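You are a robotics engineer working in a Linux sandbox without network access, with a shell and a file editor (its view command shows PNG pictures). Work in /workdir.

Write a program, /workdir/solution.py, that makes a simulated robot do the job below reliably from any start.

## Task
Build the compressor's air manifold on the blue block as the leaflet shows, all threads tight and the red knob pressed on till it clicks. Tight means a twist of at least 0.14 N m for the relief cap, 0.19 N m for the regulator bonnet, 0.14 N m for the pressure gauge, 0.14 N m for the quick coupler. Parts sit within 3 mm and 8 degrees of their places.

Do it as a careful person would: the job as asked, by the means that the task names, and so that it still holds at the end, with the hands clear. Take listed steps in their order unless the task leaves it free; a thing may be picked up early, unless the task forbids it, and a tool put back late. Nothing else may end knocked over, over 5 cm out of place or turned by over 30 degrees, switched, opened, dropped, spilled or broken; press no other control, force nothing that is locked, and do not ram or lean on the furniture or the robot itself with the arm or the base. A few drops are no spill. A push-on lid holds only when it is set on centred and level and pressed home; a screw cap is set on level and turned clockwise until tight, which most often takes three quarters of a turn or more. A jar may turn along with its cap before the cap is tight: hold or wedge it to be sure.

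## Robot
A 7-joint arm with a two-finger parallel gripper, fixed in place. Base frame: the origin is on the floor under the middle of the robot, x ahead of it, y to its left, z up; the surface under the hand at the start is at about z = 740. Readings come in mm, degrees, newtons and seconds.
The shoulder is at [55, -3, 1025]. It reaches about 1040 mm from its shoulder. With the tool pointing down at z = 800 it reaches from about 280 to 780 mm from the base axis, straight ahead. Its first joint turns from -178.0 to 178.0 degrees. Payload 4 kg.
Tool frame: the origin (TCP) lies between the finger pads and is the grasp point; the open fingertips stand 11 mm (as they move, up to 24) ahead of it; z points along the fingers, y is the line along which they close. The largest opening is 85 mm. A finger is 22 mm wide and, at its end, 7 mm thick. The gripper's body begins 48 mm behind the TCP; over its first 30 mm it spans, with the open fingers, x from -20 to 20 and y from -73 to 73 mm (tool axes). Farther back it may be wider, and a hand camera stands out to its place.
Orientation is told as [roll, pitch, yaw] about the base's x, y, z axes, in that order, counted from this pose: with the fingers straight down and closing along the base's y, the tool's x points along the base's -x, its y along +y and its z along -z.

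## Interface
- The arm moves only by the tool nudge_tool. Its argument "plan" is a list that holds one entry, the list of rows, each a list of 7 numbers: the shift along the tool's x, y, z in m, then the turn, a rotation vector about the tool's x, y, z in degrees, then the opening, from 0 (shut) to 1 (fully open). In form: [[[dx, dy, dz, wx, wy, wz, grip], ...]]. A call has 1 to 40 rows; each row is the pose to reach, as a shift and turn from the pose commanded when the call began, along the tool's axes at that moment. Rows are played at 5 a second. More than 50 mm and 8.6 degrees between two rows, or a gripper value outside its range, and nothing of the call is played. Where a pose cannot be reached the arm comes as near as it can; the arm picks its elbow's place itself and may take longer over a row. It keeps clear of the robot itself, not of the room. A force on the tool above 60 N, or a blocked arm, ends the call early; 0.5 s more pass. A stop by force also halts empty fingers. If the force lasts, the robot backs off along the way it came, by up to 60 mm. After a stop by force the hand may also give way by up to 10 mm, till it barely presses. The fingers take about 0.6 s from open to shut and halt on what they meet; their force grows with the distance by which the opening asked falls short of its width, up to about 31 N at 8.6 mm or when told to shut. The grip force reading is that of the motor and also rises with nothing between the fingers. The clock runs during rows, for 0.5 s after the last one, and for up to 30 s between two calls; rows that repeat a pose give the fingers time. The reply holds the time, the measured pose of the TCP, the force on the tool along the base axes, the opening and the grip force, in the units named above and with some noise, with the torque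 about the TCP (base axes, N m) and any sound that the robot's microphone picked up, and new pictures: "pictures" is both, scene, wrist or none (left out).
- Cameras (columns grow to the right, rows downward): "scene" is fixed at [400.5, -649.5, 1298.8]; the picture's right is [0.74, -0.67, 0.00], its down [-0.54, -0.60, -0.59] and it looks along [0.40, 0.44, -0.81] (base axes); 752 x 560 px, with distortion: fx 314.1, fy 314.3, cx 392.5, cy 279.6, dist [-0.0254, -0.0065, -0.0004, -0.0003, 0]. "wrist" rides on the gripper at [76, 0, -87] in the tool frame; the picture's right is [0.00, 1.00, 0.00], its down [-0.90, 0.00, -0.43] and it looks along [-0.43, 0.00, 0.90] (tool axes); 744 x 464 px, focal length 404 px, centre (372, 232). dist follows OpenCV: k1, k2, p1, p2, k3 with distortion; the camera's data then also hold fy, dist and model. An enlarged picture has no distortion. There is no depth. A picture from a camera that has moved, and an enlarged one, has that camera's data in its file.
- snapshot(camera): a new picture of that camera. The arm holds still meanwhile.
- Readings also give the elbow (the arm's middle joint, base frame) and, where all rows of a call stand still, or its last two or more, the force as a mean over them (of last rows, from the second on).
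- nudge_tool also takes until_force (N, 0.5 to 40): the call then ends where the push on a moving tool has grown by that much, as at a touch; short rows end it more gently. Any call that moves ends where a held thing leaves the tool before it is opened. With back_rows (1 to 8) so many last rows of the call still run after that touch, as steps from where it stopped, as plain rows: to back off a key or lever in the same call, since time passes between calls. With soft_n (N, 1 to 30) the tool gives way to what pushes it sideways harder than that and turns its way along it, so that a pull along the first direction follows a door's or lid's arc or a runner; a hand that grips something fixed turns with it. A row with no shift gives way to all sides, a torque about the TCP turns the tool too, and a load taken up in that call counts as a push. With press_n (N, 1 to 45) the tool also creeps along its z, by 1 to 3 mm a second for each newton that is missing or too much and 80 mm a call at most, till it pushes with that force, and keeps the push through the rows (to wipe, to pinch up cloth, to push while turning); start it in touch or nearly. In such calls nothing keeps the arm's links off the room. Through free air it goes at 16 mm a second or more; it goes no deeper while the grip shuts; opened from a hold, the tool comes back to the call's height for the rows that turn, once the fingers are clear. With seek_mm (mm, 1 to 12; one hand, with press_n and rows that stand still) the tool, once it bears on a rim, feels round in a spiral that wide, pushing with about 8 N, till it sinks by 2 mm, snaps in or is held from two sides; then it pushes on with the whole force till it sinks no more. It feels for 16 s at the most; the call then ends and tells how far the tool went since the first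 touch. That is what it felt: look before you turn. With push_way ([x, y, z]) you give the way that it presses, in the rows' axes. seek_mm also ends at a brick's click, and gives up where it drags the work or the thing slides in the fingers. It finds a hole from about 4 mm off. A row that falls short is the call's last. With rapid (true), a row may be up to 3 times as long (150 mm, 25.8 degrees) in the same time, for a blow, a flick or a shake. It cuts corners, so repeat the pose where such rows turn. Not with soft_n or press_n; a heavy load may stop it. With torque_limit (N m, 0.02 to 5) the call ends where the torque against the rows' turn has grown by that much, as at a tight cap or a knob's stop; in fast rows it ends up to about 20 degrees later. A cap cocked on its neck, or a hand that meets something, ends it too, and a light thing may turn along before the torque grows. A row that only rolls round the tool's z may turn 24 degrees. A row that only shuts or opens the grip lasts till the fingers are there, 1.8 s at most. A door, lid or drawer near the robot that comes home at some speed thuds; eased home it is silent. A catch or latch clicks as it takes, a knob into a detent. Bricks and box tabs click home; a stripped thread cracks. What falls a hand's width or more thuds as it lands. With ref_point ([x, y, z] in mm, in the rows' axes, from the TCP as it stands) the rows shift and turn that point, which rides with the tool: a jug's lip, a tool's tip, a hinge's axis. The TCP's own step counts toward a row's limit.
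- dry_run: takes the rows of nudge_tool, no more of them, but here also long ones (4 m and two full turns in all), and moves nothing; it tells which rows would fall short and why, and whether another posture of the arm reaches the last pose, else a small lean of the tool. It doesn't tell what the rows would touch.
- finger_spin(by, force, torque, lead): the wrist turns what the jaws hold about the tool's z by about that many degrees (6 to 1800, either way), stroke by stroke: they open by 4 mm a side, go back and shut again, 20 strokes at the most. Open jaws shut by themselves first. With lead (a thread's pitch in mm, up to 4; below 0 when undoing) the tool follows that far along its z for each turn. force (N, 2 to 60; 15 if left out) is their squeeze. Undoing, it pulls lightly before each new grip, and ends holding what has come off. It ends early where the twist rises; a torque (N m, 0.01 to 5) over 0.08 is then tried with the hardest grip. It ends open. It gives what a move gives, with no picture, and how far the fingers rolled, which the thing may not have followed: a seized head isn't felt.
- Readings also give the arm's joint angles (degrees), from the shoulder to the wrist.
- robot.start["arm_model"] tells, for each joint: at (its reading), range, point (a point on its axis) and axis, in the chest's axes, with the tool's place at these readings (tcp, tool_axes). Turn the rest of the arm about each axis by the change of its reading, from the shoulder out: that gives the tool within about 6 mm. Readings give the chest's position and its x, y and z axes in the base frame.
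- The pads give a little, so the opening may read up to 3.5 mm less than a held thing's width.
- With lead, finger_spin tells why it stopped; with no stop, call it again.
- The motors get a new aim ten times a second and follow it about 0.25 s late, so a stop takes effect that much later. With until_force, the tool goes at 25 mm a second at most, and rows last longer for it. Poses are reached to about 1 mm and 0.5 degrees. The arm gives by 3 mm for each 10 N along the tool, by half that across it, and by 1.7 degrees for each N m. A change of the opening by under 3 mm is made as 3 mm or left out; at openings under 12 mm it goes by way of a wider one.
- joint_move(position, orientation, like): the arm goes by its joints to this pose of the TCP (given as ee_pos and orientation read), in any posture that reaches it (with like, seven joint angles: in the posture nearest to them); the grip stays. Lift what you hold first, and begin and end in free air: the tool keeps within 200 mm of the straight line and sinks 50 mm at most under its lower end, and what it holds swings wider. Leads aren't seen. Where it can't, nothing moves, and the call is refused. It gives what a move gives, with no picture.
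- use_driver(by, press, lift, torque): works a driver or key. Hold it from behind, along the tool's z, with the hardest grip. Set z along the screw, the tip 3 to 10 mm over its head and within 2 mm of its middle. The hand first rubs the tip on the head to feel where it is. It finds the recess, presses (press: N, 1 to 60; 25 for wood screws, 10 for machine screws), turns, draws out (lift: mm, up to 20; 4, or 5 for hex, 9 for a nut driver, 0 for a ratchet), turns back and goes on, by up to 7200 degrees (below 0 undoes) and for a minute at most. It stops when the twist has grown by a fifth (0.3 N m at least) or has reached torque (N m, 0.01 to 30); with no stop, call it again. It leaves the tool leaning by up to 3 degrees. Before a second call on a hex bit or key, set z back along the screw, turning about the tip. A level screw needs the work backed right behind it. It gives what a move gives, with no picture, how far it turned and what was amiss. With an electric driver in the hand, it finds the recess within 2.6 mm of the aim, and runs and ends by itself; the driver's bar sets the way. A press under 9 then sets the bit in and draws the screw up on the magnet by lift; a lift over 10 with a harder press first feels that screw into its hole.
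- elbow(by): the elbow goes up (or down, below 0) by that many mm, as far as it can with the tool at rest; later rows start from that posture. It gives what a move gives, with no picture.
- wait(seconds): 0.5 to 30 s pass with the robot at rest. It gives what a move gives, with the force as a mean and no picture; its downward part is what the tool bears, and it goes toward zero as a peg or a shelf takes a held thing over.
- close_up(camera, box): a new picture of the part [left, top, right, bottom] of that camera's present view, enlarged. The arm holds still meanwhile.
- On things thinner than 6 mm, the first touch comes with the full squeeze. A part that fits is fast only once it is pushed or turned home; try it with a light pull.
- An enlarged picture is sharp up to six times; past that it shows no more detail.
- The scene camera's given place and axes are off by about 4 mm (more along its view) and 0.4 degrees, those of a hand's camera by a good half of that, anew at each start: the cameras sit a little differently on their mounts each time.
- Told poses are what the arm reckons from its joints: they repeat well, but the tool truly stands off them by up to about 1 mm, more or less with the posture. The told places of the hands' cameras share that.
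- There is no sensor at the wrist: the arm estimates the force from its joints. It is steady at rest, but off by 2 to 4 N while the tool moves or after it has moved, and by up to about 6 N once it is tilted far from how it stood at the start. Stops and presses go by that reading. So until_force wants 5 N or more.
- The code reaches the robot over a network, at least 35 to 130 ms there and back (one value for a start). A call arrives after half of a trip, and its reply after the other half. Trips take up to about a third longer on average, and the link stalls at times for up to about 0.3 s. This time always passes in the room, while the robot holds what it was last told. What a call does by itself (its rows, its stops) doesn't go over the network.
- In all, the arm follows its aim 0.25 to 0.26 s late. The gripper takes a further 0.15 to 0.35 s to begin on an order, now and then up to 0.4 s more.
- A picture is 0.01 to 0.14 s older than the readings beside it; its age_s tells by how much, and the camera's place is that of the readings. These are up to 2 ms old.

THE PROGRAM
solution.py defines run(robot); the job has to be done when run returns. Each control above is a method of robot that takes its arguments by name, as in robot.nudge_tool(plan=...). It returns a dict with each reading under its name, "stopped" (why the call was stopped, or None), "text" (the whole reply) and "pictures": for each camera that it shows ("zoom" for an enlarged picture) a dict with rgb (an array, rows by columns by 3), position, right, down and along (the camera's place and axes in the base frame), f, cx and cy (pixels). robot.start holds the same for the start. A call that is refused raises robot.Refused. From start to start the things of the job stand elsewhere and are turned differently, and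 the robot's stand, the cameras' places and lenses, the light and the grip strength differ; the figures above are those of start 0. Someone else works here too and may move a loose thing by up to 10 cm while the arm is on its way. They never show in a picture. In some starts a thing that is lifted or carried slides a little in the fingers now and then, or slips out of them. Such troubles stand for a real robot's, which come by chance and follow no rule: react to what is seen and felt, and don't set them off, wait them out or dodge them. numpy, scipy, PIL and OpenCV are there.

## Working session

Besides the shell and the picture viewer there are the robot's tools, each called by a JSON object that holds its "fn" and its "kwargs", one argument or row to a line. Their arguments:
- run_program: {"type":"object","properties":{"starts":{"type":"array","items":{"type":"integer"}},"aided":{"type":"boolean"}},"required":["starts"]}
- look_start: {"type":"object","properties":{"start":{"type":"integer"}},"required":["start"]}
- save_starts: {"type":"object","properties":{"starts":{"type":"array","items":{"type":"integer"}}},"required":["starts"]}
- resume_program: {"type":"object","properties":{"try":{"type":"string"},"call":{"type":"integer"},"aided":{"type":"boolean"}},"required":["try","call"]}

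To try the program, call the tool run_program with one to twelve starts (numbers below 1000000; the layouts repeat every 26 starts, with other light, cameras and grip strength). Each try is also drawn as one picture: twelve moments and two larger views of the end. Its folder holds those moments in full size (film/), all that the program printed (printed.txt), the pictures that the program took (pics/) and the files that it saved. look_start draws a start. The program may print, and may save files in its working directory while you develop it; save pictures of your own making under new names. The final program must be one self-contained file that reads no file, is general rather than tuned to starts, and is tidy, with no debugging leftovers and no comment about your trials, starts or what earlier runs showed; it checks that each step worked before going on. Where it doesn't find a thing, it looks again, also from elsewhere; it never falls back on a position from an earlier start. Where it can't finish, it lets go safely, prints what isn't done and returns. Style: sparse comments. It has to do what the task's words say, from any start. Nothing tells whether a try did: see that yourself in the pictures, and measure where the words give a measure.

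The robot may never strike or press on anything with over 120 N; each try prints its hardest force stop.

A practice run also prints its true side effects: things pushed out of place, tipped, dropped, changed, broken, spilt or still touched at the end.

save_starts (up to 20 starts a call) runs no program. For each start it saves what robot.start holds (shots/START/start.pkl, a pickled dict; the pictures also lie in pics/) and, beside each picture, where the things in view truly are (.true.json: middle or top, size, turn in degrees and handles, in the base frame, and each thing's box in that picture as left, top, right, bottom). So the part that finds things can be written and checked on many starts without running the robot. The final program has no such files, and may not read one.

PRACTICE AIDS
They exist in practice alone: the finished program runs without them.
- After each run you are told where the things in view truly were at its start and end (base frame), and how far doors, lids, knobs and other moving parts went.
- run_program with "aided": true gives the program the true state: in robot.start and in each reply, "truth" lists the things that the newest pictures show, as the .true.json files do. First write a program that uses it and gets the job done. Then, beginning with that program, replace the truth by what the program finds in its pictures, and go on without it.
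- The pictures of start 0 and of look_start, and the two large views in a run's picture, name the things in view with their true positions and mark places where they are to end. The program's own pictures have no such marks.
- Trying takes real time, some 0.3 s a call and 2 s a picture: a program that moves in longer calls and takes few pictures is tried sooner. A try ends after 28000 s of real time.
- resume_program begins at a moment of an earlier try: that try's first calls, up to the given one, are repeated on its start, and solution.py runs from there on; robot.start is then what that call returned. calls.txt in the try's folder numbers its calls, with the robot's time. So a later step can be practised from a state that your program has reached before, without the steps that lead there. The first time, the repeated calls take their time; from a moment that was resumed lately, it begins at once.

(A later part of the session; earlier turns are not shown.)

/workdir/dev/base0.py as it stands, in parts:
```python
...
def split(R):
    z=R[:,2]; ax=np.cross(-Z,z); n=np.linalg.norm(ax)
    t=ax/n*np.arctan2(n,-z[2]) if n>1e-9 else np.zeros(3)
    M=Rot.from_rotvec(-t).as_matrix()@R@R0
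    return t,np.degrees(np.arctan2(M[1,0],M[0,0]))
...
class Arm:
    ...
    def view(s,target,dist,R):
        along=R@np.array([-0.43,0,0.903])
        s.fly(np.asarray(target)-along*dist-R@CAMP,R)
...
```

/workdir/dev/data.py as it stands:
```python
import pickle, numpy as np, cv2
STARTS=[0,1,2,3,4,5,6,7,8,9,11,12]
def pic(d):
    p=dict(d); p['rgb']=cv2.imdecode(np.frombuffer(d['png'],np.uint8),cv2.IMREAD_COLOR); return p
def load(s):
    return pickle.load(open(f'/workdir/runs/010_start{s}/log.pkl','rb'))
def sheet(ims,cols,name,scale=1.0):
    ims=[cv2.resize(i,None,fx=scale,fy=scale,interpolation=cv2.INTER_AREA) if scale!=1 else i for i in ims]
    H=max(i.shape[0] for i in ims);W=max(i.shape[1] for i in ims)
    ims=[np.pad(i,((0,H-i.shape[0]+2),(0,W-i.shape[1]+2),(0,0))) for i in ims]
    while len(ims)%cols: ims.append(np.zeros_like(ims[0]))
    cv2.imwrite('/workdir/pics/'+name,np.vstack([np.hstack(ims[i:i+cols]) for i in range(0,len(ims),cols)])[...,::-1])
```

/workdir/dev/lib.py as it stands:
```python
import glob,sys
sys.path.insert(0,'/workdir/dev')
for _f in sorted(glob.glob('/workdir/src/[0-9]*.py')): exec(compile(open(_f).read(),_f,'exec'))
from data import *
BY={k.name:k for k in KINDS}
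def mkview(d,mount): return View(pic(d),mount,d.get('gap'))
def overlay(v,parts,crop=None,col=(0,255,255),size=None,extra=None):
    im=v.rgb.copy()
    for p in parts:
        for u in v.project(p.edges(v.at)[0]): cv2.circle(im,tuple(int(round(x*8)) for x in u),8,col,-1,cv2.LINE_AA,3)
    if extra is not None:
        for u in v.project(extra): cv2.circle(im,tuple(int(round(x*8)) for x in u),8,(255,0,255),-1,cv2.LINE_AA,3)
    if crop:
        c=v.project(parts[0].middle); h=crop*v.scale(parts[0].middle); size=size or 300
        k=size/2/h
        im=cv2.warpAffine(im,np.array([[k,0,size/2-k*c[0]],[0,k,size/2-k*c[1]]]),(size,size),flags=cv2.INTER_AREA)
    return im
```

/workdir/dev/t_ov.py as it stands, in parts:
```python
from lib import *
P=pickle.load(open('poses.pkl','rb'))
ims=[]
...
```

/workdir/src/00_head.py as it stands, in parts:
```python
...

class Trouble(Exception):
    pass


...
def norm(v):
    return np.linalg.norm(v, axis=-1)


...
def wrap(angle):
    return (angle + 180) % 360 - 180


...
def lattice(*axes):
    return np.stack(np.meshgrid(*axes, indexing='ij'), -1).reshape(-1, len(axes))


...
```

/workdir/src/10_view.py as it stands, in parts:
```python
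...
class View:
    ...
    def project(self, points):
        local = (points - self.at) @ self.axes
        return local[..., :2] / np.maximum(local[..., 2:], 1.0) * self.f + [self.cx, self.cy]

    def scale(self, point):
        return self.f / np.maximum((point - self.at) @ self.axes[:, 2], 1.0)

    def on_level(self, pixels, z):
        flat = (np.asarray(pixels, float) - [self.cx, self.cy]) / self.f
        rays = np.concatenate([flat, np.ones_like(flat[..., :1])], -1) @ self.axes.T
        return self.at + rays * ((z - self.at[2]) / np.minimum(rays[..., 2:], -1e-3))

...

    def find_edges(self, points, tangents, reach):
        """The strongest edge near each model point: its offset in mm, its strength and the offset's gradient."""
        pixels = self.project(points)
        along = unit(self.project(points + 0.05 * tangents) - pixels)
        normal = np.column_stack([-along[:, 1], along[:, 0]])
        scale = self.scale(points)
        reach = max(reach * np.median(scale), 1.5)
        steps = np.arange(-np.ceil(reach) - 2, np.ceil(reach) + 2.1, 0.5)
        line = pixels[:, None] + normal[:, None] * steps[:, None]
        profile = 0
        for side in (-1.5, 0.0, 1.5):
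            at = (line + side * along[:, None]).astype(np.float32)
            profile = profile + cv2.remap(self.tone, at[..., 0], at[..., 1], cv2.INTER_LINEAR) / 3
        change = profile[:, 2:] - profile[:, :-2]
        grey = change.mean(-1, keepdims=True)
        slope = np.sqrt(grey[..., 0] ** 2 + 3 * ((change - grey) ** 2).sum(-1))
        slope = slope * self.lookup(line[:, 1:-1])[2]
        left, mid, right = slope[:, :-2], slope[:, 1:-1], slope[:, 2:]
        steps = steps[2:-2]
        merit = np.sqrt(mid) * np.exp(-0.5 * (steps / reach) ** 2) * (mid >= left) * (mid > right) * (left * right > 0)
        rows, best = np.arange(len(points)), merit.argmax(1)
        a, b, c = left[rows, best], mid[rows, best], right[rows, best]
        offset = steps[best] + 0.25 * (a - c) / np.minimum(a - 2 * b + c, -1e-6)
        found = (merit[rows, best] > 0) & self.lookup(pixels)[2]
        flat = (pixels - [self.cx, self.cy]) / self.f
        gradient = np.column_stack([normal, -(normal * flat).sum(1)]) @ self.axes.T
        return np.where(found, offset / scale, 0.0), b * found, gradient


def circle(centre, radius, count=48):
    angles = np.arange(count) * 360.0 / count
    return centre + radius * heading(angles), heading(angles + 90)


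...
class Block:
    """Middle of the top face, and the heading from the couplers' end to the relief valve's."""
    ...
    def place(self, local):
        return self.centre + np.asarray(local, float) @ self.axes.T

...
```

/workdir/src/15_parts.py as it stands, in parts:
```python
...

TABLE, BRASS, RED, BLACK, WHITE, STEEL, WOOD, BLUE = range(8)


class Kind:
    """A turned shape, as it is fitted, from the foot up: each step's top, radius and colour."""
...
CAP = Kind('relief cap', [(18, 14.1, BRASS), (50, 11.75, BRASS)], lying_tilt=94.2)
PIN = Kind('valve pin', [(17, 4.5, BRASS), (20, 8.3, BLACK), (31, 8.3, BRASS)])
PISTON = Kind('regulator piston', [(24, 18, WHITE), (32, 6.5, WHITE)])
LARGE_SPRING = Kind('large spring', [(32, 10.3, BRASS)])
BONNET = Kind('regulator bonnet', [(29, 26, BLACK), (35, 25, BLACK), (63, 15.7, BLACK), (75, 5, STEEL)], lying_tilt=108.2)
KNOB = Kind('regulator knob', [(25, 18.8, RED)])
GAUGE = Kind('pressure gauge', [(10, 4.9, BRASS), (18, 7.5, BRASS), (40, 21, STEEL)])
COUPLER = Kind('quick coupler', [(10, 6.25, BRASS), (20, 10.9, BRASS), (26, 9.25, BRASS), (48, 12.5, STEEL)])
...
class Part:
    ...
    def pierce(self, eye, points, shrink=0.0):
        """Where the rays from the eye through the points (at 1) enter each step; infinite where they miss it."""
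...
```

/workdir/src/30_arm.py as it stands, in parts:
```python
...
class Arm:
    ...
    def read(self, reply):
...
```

View /workdir/pics/a.png

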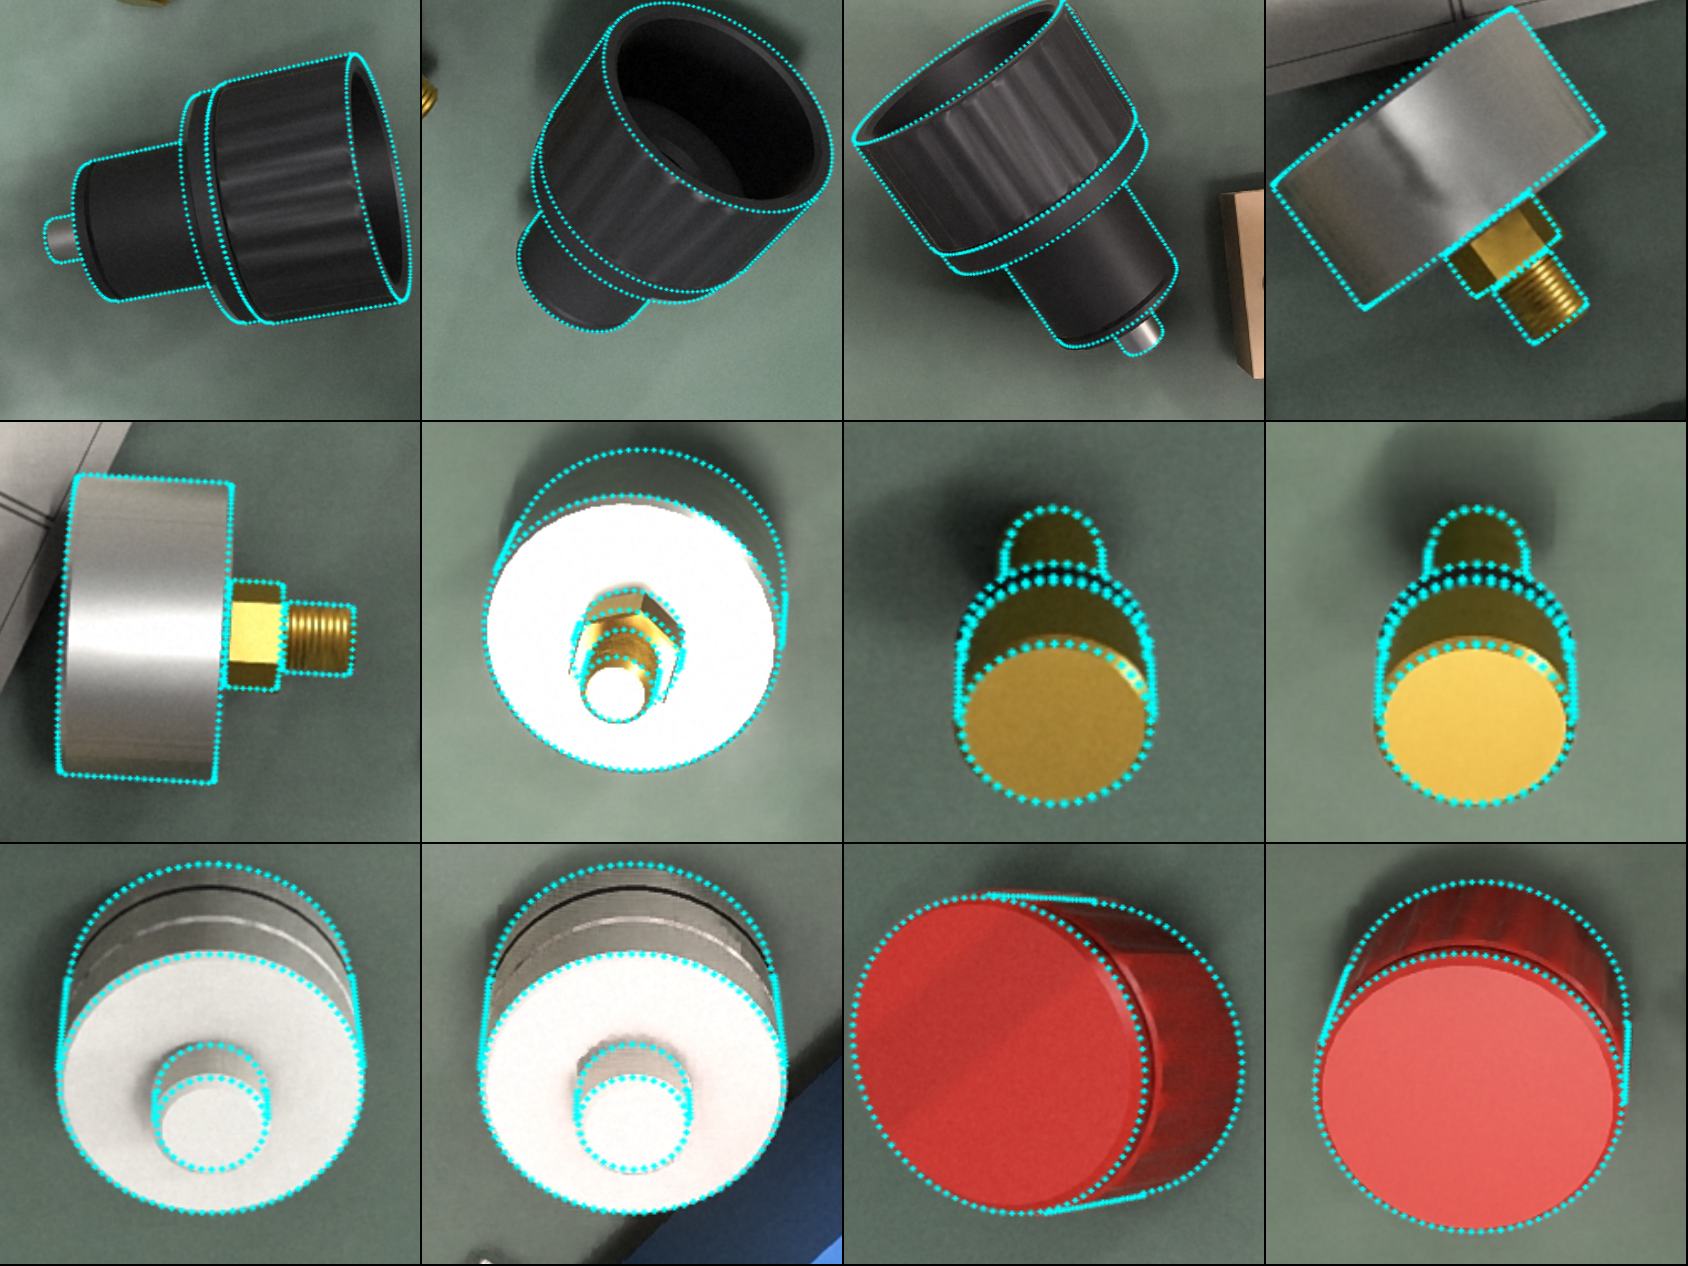

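```bash
cd /workdir && python3 - <<'EOF'
import re
p='src/15_parts.py'; s=open(p).read()
s=s.replace("[(17, 4.5, BRASS), (20, 8.3, BLACK), (31, 8.3, BRASS)]","[(17, 4.5, BRASS), (20, 8.3, BLACK), (30.2, 8.3, BRASS), (31, 7.8, BRASS)]")
s=s.replace("(32, 6.5, WHITE)","(32, 6.9, WHITE)")
s=s.replace("[(25, 18.8, RED)]","[(20, 18.8, RED), (24, 18.3, RED), (25, 17.6, RED)]")
s=s.replace("(35, 25, BLACK), (63, 15.7, BLACK), (75, 5, STEEL)], lying_tilt=108.2","(34, 25, BLACK), (62.6, 15.8, BLACK), (75, 5, STEEL)], lying_tilt=107.7")
open(p,'w').write(s)
EOF
cd dev && cat > t_col.py <<'EOF'
from lib import *
P=pickle.load(open('poses.pkl','rb'))
D={}
def feats(v):
    im=v.tone+6
    lg=np.log(im); f=np.dstack([lg[...,0]-lg[...,1],lg[...,2]-lg[...,1],np.log(im.max(-1))])
    g=v.free&(f[...,0]<0)&(f[...,2]>4)&(f[...,1]<0.05)
    return f-np.median(f[g],0)
for s in STARTS:
    L=load(s); parts=[Part(BY[n],m,a) for n,m,a in P[s]]; B=Block(*L['block'])
    for d in L['survey']:
        v=mkview(d,L['mount']); f=feats(v)
        px=lattice(np.arange(0,v.width,2),np.arange(0,v.height,2)); px=px[v.free[px[:,1],px[:,0]]]
        g=v.on_level(px,741); F=f[px[:,1],px[:,0]]; cov=np.zeros(len(px),bool)
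        for p in parts:
            near=norm(px-v.project(p.middle))<70
            t=p.pierce(v.at,g[near],0.8); hit=t.min(1)<2; c=p.kind.colours[t.argmin(1)]
            for k in set(c[hit]): D.setdefault((p.kind.name,k),[]).append(F[near][hit&(c==k)])
            cov[near]|=p.pierce(v.at,g[near],-2).min(1)<2
        loc=(g-B.centre)@B.axes; lb=(v.on_level(px,777)-B.centre)@B.axes; lr=(v.on_level(px,765)-B.centre)@B.axes
        onb=(abs(lb[:,0])<185)&(abs(lb[:,1])<55)|(abs(loc[:,0])<185)&(abs(loc[:,1])<55)
        D.setdefault(('table',0),[]).append(F[~cov&~onb&(abs(loc[:,0])<370)&((loc[:,1]>-90)&(loc[:,1]<170)|(loc[:,1]<-160)&(loc[:,1]>-200))][::5])
        D.setdefault(('wood',0),[]).append(F[~cov&(abs(lr[:,1]+121)<17)&(abs(abs(lr[:,0]-30)-170)<80)])
ims=[]
for k,F in sorted(D.items()):
    F=np.vstack(F); print(k,len(F),np.percentile(F,[5,50,95],0).T.round(2).tolist())
    pan=[]
    for (i,j,ri,rj) in ((0,1,(-.4,1.6),(-1.4,.6)),(0,2,(-.4,1.6),(-1.9,1.1))):
        H=np.histogram2d(F[:,j],F[:,i],(100,100),(rj,ri))[0][::-1]
        im=cv2.applyColorMap(cv2.resize((np.log1p(H)/np.log1p(H.max())*255).astype(np.uint8),(200,200),interpolation=0),cv2.COLORMAP_INFERNO)[...,::-1].copy()
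        for x in (0,.5,1): im[::3,int((x-ri[0])/2*200)]=(0,255,255)
        for y in (-1,-.5,0,.5): im[int((rj[1]-y)/(rj[1]-rj[0])*200),::3]=(0,255,255)
        pan.append(im)
    im=np.hstack(pan); cv2.putText(im,k[0]+str(k[1]),(60,14),0,.5,(255,255,255)); ims.append(im)
sheet(ims,4,'a.png')
EOF
python3 t_col.py
```

```text
('large spring', np.int64(1)) 6693 [[0.21, 0.37, 0.46], [-1.29, -0.82, -0.24], [-0.25, 0.26, 0.65]]
('pressure gauge', np.int64(1)) 693 [[0.14, 0.33, 0.41], [-0.97, -0.62, -0.06], [-0.5, 0.06, 0.49]]
('pressure gauge', np.int64(5)) 29708 [[-0.0, 0.1, 0.16], [-0.06, 0.09, 0.17], [-0.41, 0.41, 0.7]]
('quick coupler', np.int64(1)) 12663 [[0.13, 0.31, 0.4], [-0.89, -0.61, 0.02], [-0.57, 0.06, 0.61]]
('quick coupler', np.int64(5)) 17872 [[0.01, 0.12, 0.18], [-0.08, 0.07, 0.15], [-0.58, 0.1, 0.56]]
('regulator bonnet', np.int64(3)) 47718 [[0.02, 0.13, 0.17], [0.0, 0.11, 0.14], [-1.85, -0.77, -0.09]]
('regulator bonnet', np.int64(5)) 1160 [[0.03, 0.12, 0.2], [-0.02, 0.07, 0.14], [-1.46, -0.26, 0.54]]
('regulator knob', np.int64(2)) 19493 [[0.57, 1.03, 1.29], [-0.1, 0.02, 0.08], [-0.51, 0.43, 0.65]]
('regulator piston', np.int64(4)) 21307 [[0.07, 0.11, 0.16], [0.01, 0.08, 0.14], [-0.34, 0.46, 0.74]]
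('relief cap', np.int64(1)) 17917 [[0.12, 0.31, 0.41], [-0.9, -0.67, -0.03], [-0.53, 0.0, 0.65]]
('relief poppet', np.int64(2)) 2672 [[0.57, 1.02, 1.39], [-0.1, -0.0, 0.08], [-0.62, 0.22, 0.59]]
('relief poppet', np.int64(3)) 279 [[0.07, 0.5, 1.01], [-0.08, -0.01, 0.1], [-1.14, -0.62, 0.17]]
('small spring', np.int64(5)) 2103 [[0.13, 0.17, 0.27], [-0.09, 0.04, 0.1], [-0.41, 0.1, 0.46]]
('table', 0) 433948 [[-0.02, 0.0, 0.03], [-0.02, 0.0, 0.02], [-0.2, 0.06, 0.25]]
('valve pin', np.int64(1)) 5192 [[0.09, 0.26, 0.37], [-0.84, -0.61, 0.02], [-0.71, 0.21, 0.7]]
('valve pin', np.int64(3)) 456 [[0.06, 0.19, 0.31], [-0.58, -0.37, -0.1], [-1.27, -0.76, -0.34]]
('wood', 0) 123205 [[0.1, 0.27, 0.34], [-0.2, -0.12, -0.01], [-0.07, 0.54, 0.7]]
```

View /workdir/pics/a.png

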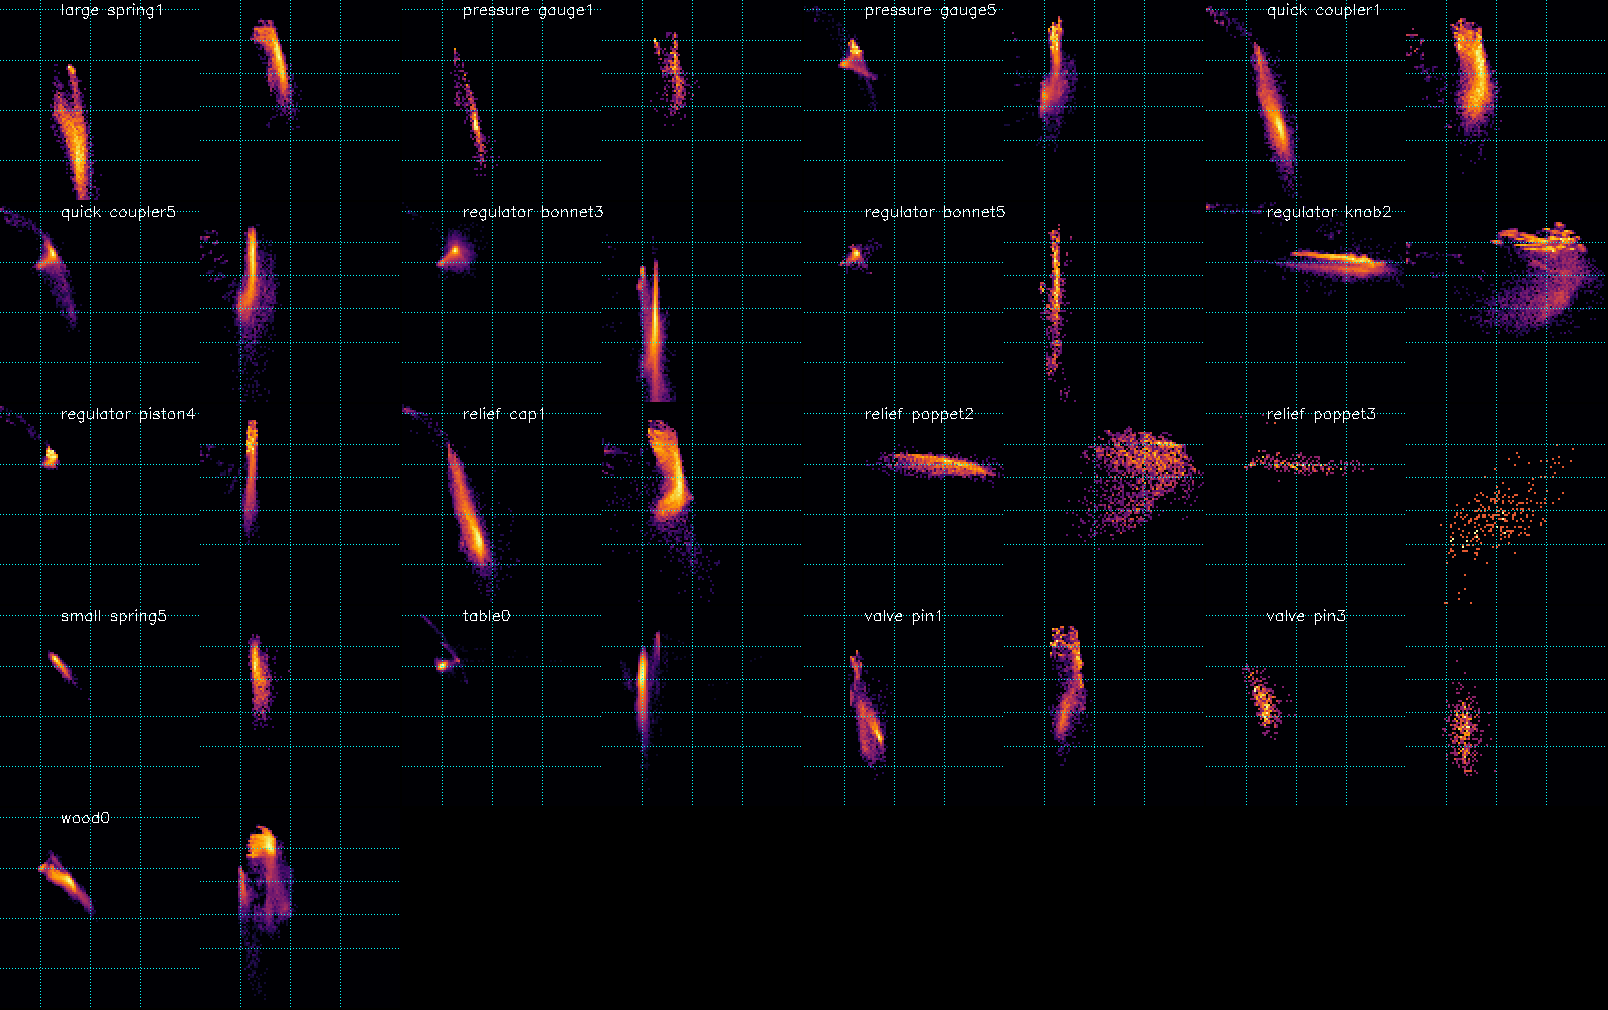

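```bash
cd /workdir/dev && cat > t_rack.py <<'EOF'
from lib import *
ims=[]
def rect(v,B,z,us,vs,res):
    U,W=np.meshgrid(np.arange(us[0],us[1],1/res),np.arange(vs[0],vs[1],1/res))
    uv=v.project(B.place(np.dstack([U,W,np.full(U.shape,z)]))).astype(np.float32)
    im=cv2.remap(v.rgb,uv[...,0],uv[...,1],cv2.INTER_CUBIC)
    for k in range(us[0],us[1],10):
        x=int((k-us[0])*res); im[:6 if k%50 else None:1 if k%50 else 4,x]=(0,255,255)
        if k%50==0: cv2.putText(im,str(k),(x+2,18),0,.4,(0,255,255))
    for k in range(vs[0],vs[1],10):
        y=int((k-vs[0])*res); im[y,::6]=(0,255,255); cv2.putText(im,str(k),(0,y+4),0,.35,(0,255,255))
    return im
for s in (0,2,4,5,8,12):
    L=load(s); B=Block(*L['block']); V=[mkview(d,L['mount']) for d in L['survey']]
    row=[]
    for us in ((50,330),(-290,-10)):
        c=B.place([np.mean(us),-121,-12])
        v=min(V[4:],key=lambda v:norm(v.at-c)); row.append(rect(v,B,-12,us,(-150,-90),3))
    ims.append(np.hstack(row))
sheet(ims,1,'a.png')
for s in STARTS:
    import json
    L=load(s); B=Block(*L['block'])
    for t in L['truth']:
        if 'leaflet' in t['name']: print(s,t['name'],((np.array(t['centre'])-B.centre)@B.axes).round(),t['size'],wrap(t['yaw']-B.yaw).round())
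EOF
python3 t_rack.py
```

```text
9 manifold leaflet [ -59. -313.   95.] [420.0, 193.0, 265.0] 179.0
```

View /workdir/pics/a.png

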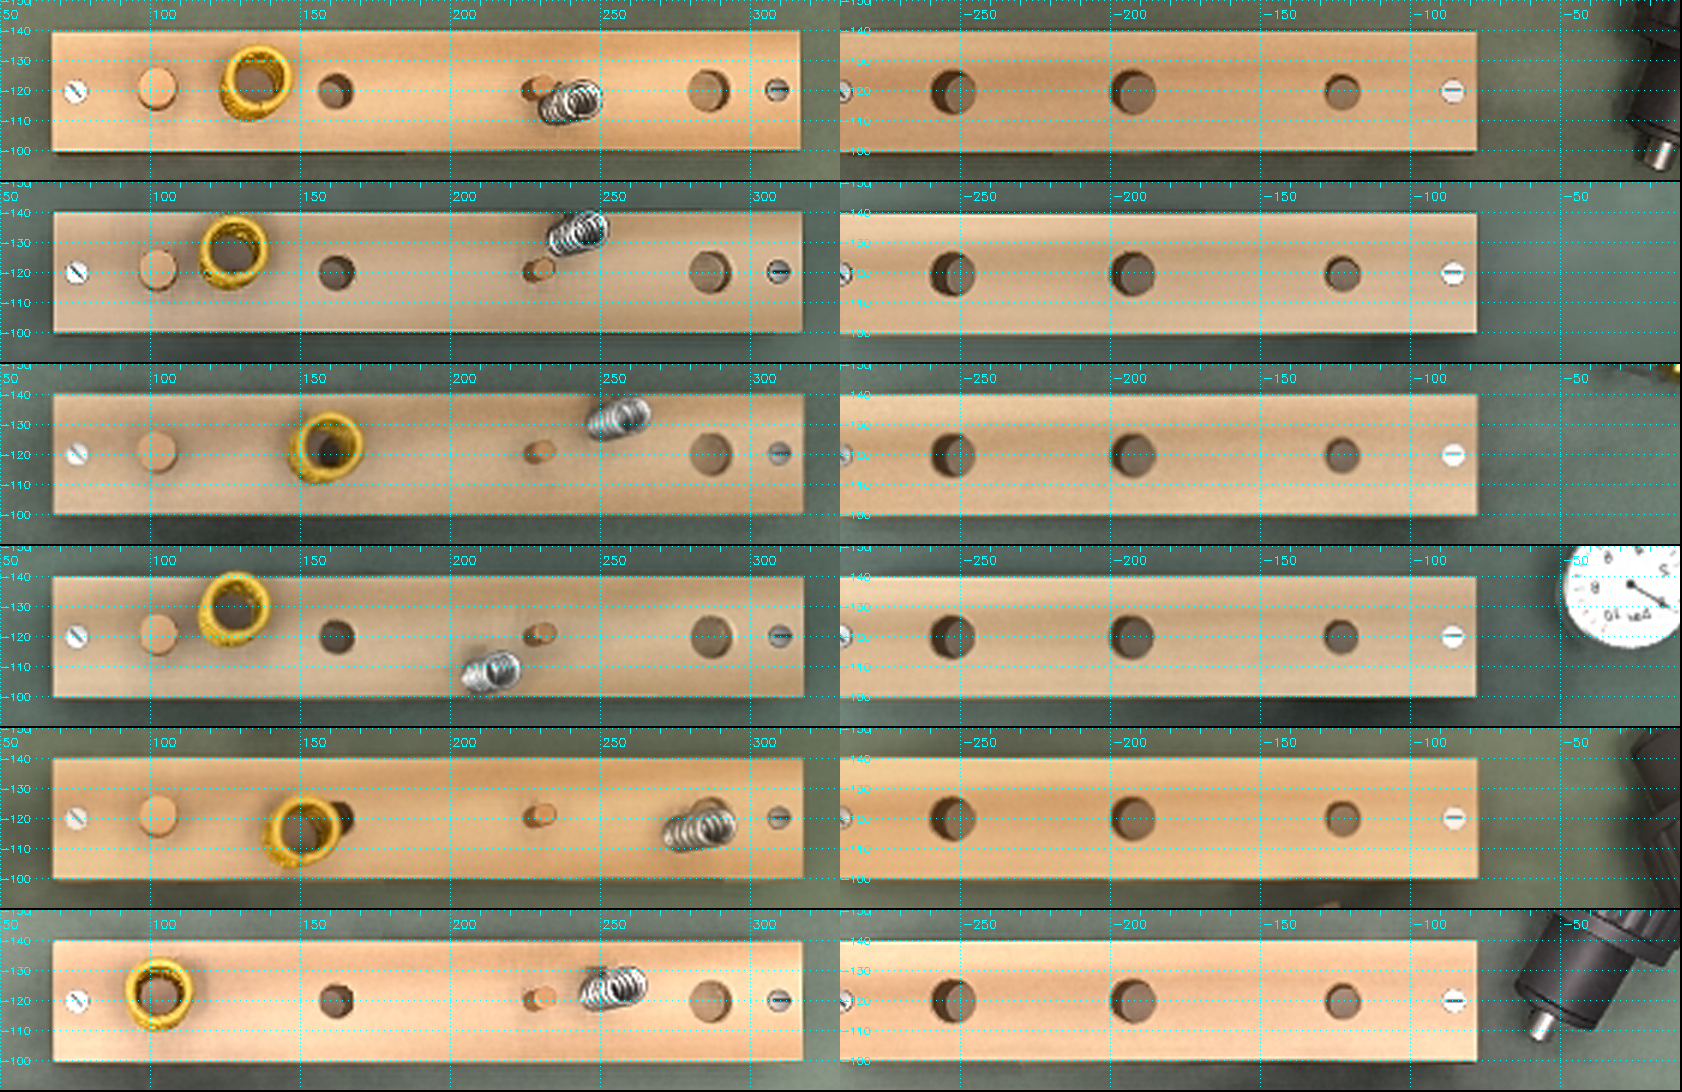

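```bash
cd /workdir/dev && cat > t_leaf.py <<'EOF'
from lib import *
import json
ims=[]
for s in (0,5,7,8):
    L=load(s)
    ims+=[pic(L['survey'][i])['rgb'][:260] for i in (4,7)]
L=load(7)
for d in L['parts']:
    if 'cap' in d['truth']['name']: ims.append(pic(d)['rgb'][100:360])
L=load(0)
for d in L['parts']:
    if 'pin' in d['truth']['name']: ims.append(pic(d)['rgb'][100:360])
sheet(ims,2,'a.png')
for s in range(13):
    for f in ('scene','wrist'):
        d=json.load(open(f'/workdir/shots/{s}/pics/000_{f}.true.json'))
        for t in d['things']:
            if 'leaflet' in t['name']: print(s,t)
EOF
python3 t_leaf.py
```

```text
9 {'name': 'manifold leaflet', 'centre': [917.0, -91.0, 873.0], 'size': [420.0, 193.0, 265.0], 'yaw': -91.0, 'tilt': 0, 'foot_top_z': [740.0, 1005.0], 'box': [568, 157, 796, 422]}
9 {'name': 'manifold leaflet', 'centre': [917.0, -91.0, 873.0], 'size': [420.0, 193.0, 265.0], 'yaw': -91.0, 'tilt': 0, 'foot_top_z': [740.0, 1005.0], 'box': [184, 364, 546, 464]}
```

View /workdir/pics/a.png

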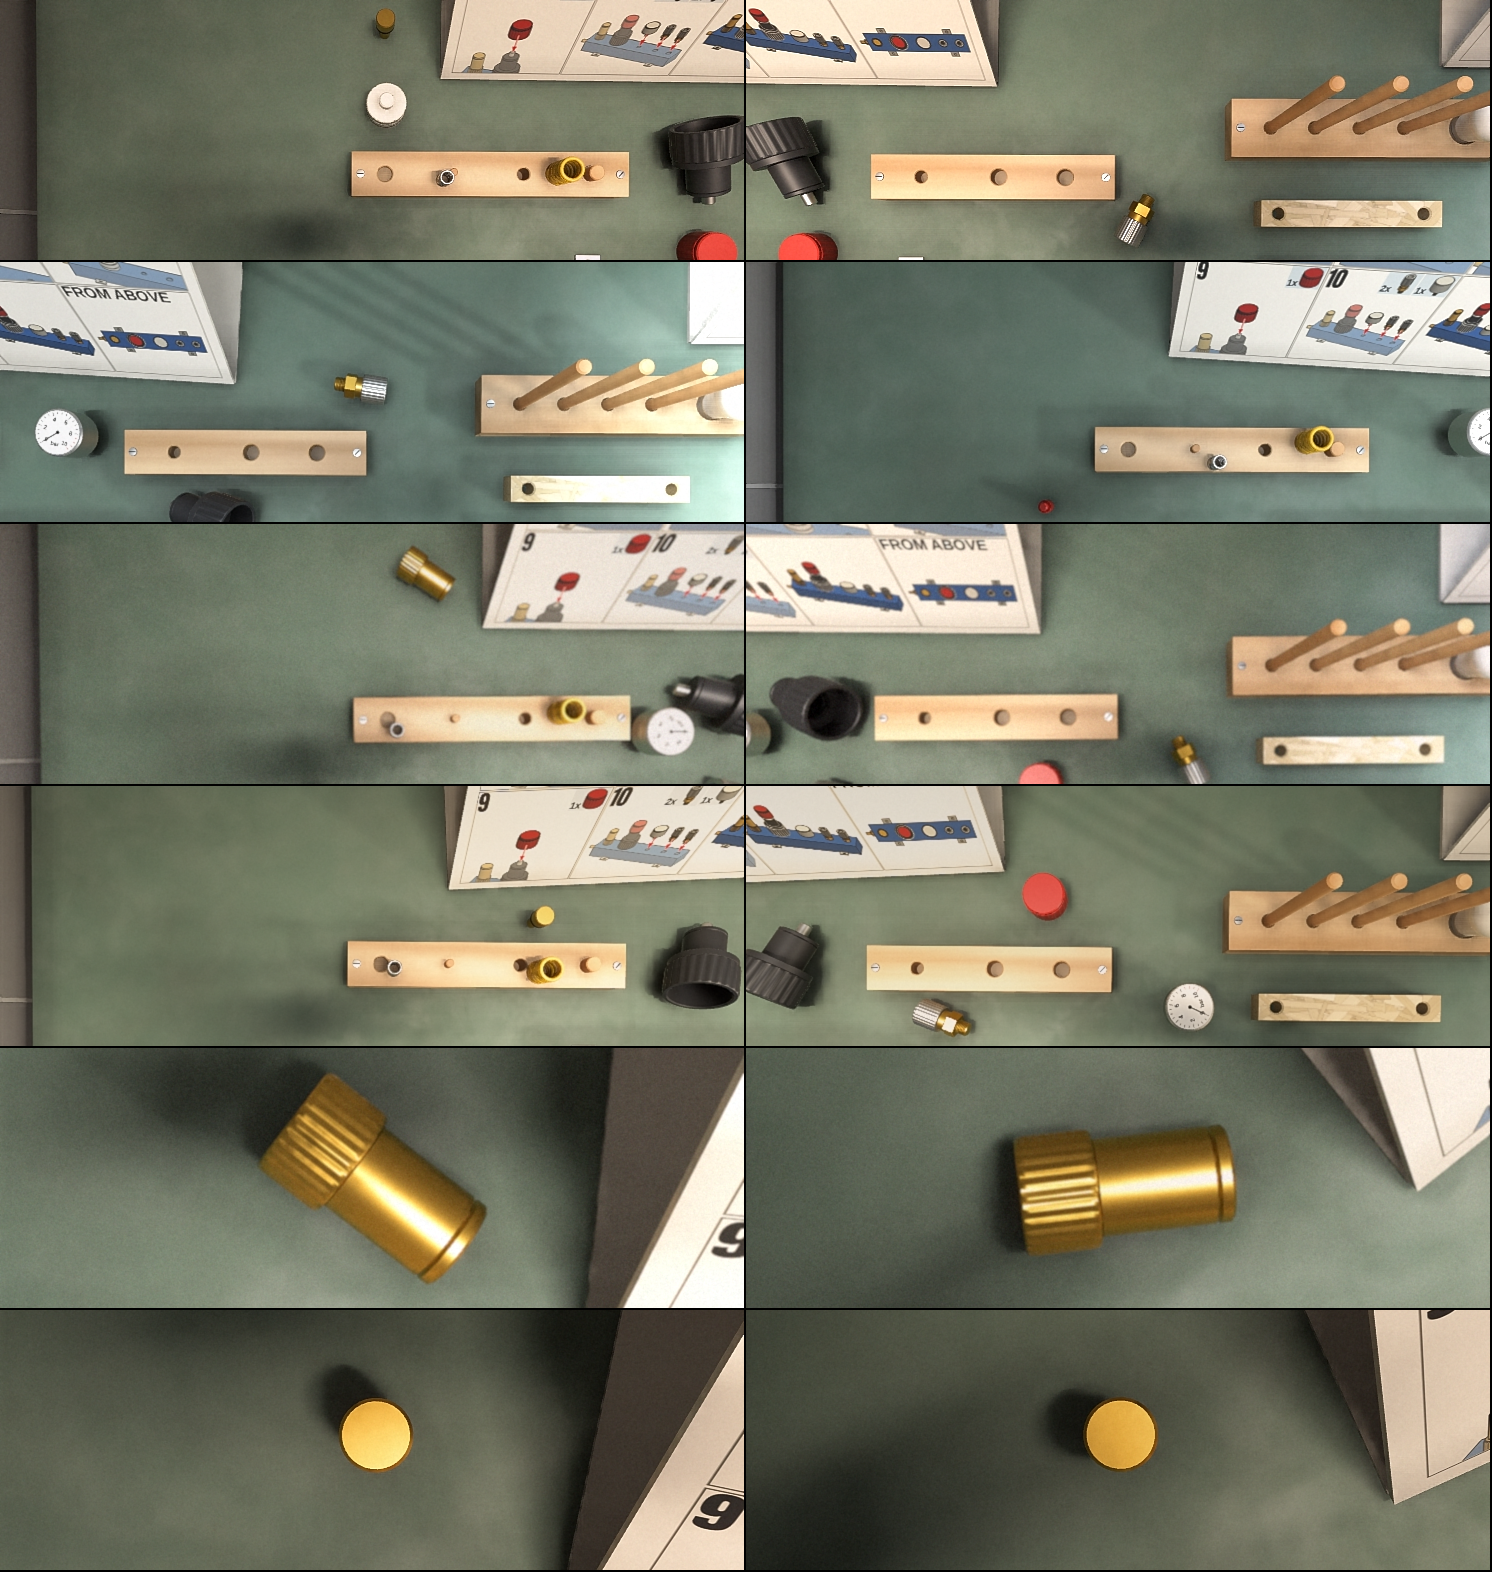

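```bash
cd /workdir && python3 - <<'EOF'
p='src/15_parts.py'; s=open(p).read()
s=s.replace("TABLE, BRASS, RED, BLACK, WHITE, STEEL, WOOD, BLUE = range(8)\n\n\n","")
s=s.replace("(18, 7.5, BRASS), (40, 21, STEEL)])","(18, 7.5, BRASS), (39.4, 21, STEEL), (40, 20.4, WHITE)])")
open(p,'w').write(s)
p='src/00_head.py'; s=open(p).read()
s=s.replace("\n\nclass Trouble","TABLE, BRASS, RED, BLACK, WHITE, STEEL, WOOD, BLUE, KNOWN = range(9)\n\n\nclass Trouble")
open(p,'w').write(s)
p='src/10_view.py'; s=open(p).read()
s=s.replace('''    def find_edges(self''','''    def shades(self):
        """Redness, blueness and lightness on a logarithmic scale."""
        logs = np.log(self.tone + 6)
        return np.dstack([logs[..., 0] - logs[..., 1], logs[..., 2] - logs[..., 1], logs.max(-1)])

    def colours(self, table):
        """Each pixel's material, judged against the table's shade."""
        shades = self.shades()
        like_table = self.free & (abs(shades[..., :2] - table[:2]).max(-1) < 0.06)
        if like_table.mean() > 0.1:
            table = np.median(shades[like_table][::7], 0)
        red, blue, light = cv2.split(shades - table)
        tests = [~self.free, (red > 0.45) & (blue > -0.22), (red > 0.03) & (blue < -0.12 - 0.85 * red),
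                 (blue > 0.15) & (red < -0.05), red - blue > 0.21, red + blue < 0.1, light < -0.5, light > 0.3]
        return np.select(tests, [KNOWN, RED, BRASS, BLUE, WOOD, TABLE, BLACK, WHITE], STEEL).astype(np.uint8)

    def find_edges(self''')
s=s.replace('''def circle(centre''','''def table_shade(views):
    """The commonest shade in the views."""
    shades = np.vstack([view.shades()[view.free][::11] for view in views])
    shade = np.median(shades, 0)
    for _ in range(5):
        shade = np.median(shades[abs(shades[:, :2] - shade[:2]).max(1) < 0.06], 0)
    return shade


def circle(centre''')
open(p,'w').write(s)
EOF
cd dev && cat >> lib.py <<'EOF'
PAL=np.array([(40,90,40),(255,200,0),(255,0,0),(0,0,0),(255,255,255),(150,150,170),(150,90,40),(0,80,255),(90,0,110)],np.uint8)
EOF
cat > t_lab.py <<'EOF'
from lib import *
ims=[]
for s in STARTS:
    L=load(s); V=[mkview(d,L['mount']) for d in L['survey']]; t=table_shade(V)
    ims.append(PAL[V[5 if s not in (2,5) else 6].colours(t)][:330])
sheet(ims,3,'a.png',.75)
EOF
python3 t_lab.py
```

```text
(no output)
```

View /workdir/pics/a.png

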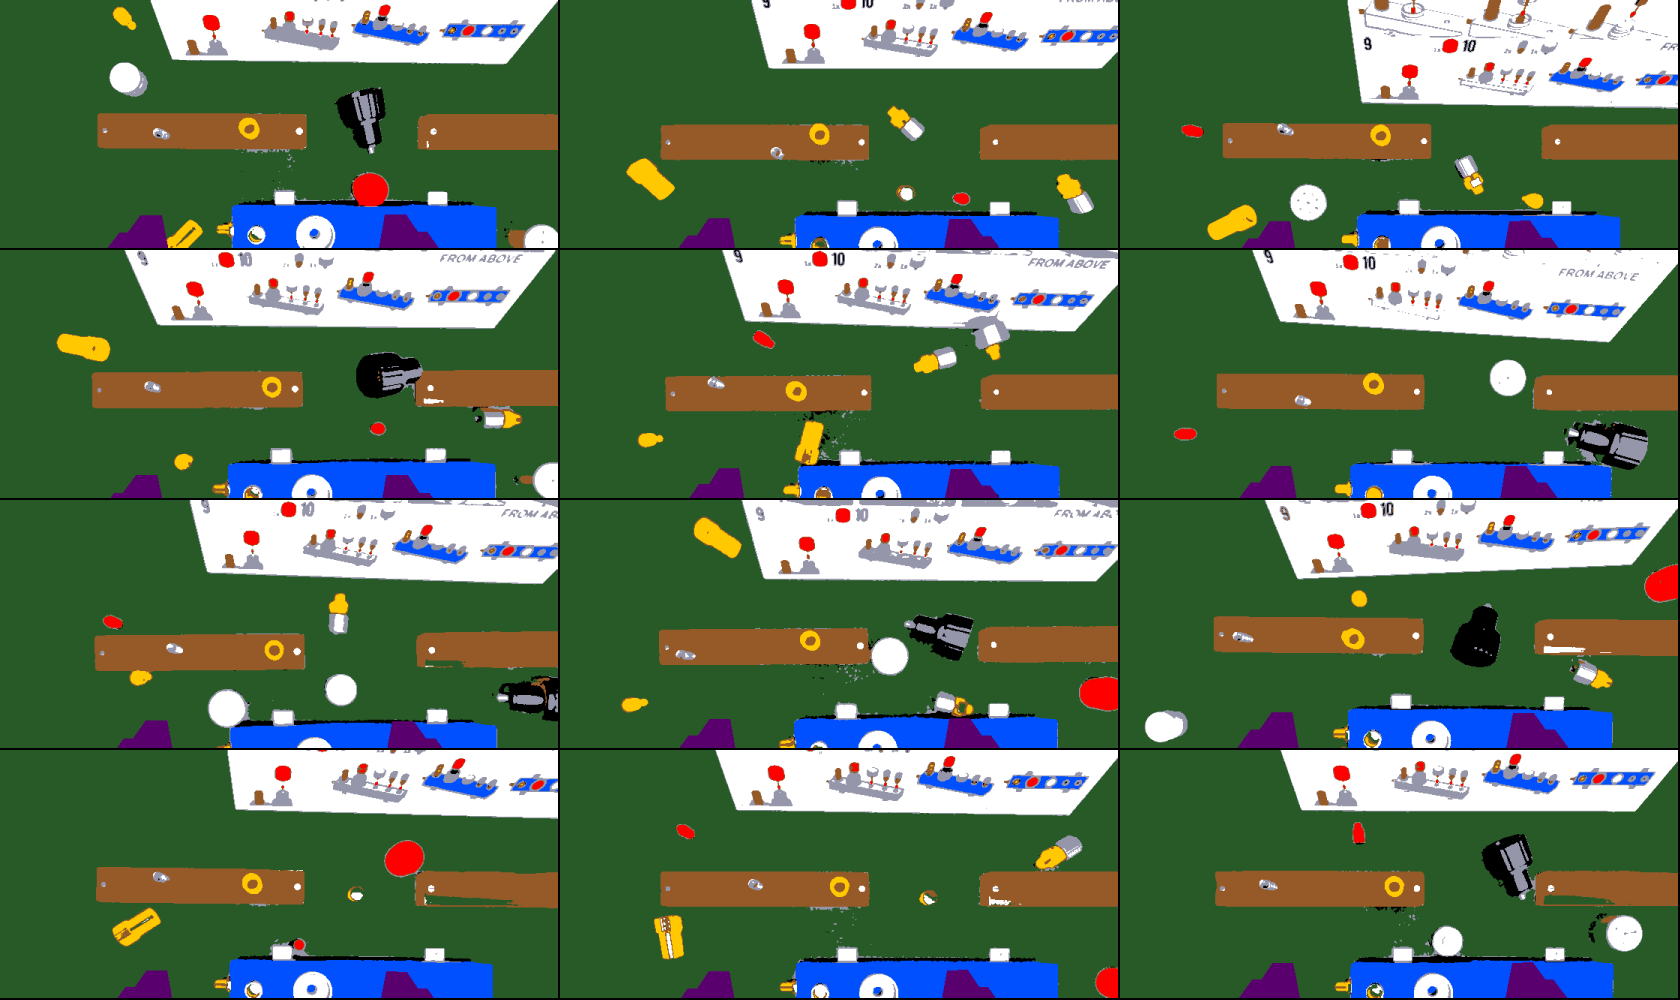

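```bash
cd /workdir/dev && cat > t_tab.py <<'EOF'
from lib import *
exec(open('t_rack.py').read().split('for s in')[0].split('ims=[]')[1])
ims=[]
for s in (4,9):
    L=load(s); B=Block(*L['block']); V=[mkview(d,L['mount']) for d in L['survey']]
    for i in (1,2,3,5):
        ims.append(rect(V[i],B,-33 if i!=3 else -18,(-120,200),(-60,60),2.5))
sheet(ims,2,'a.png')
EOF
python3 t_tab.py
```

```text
(no output)
```

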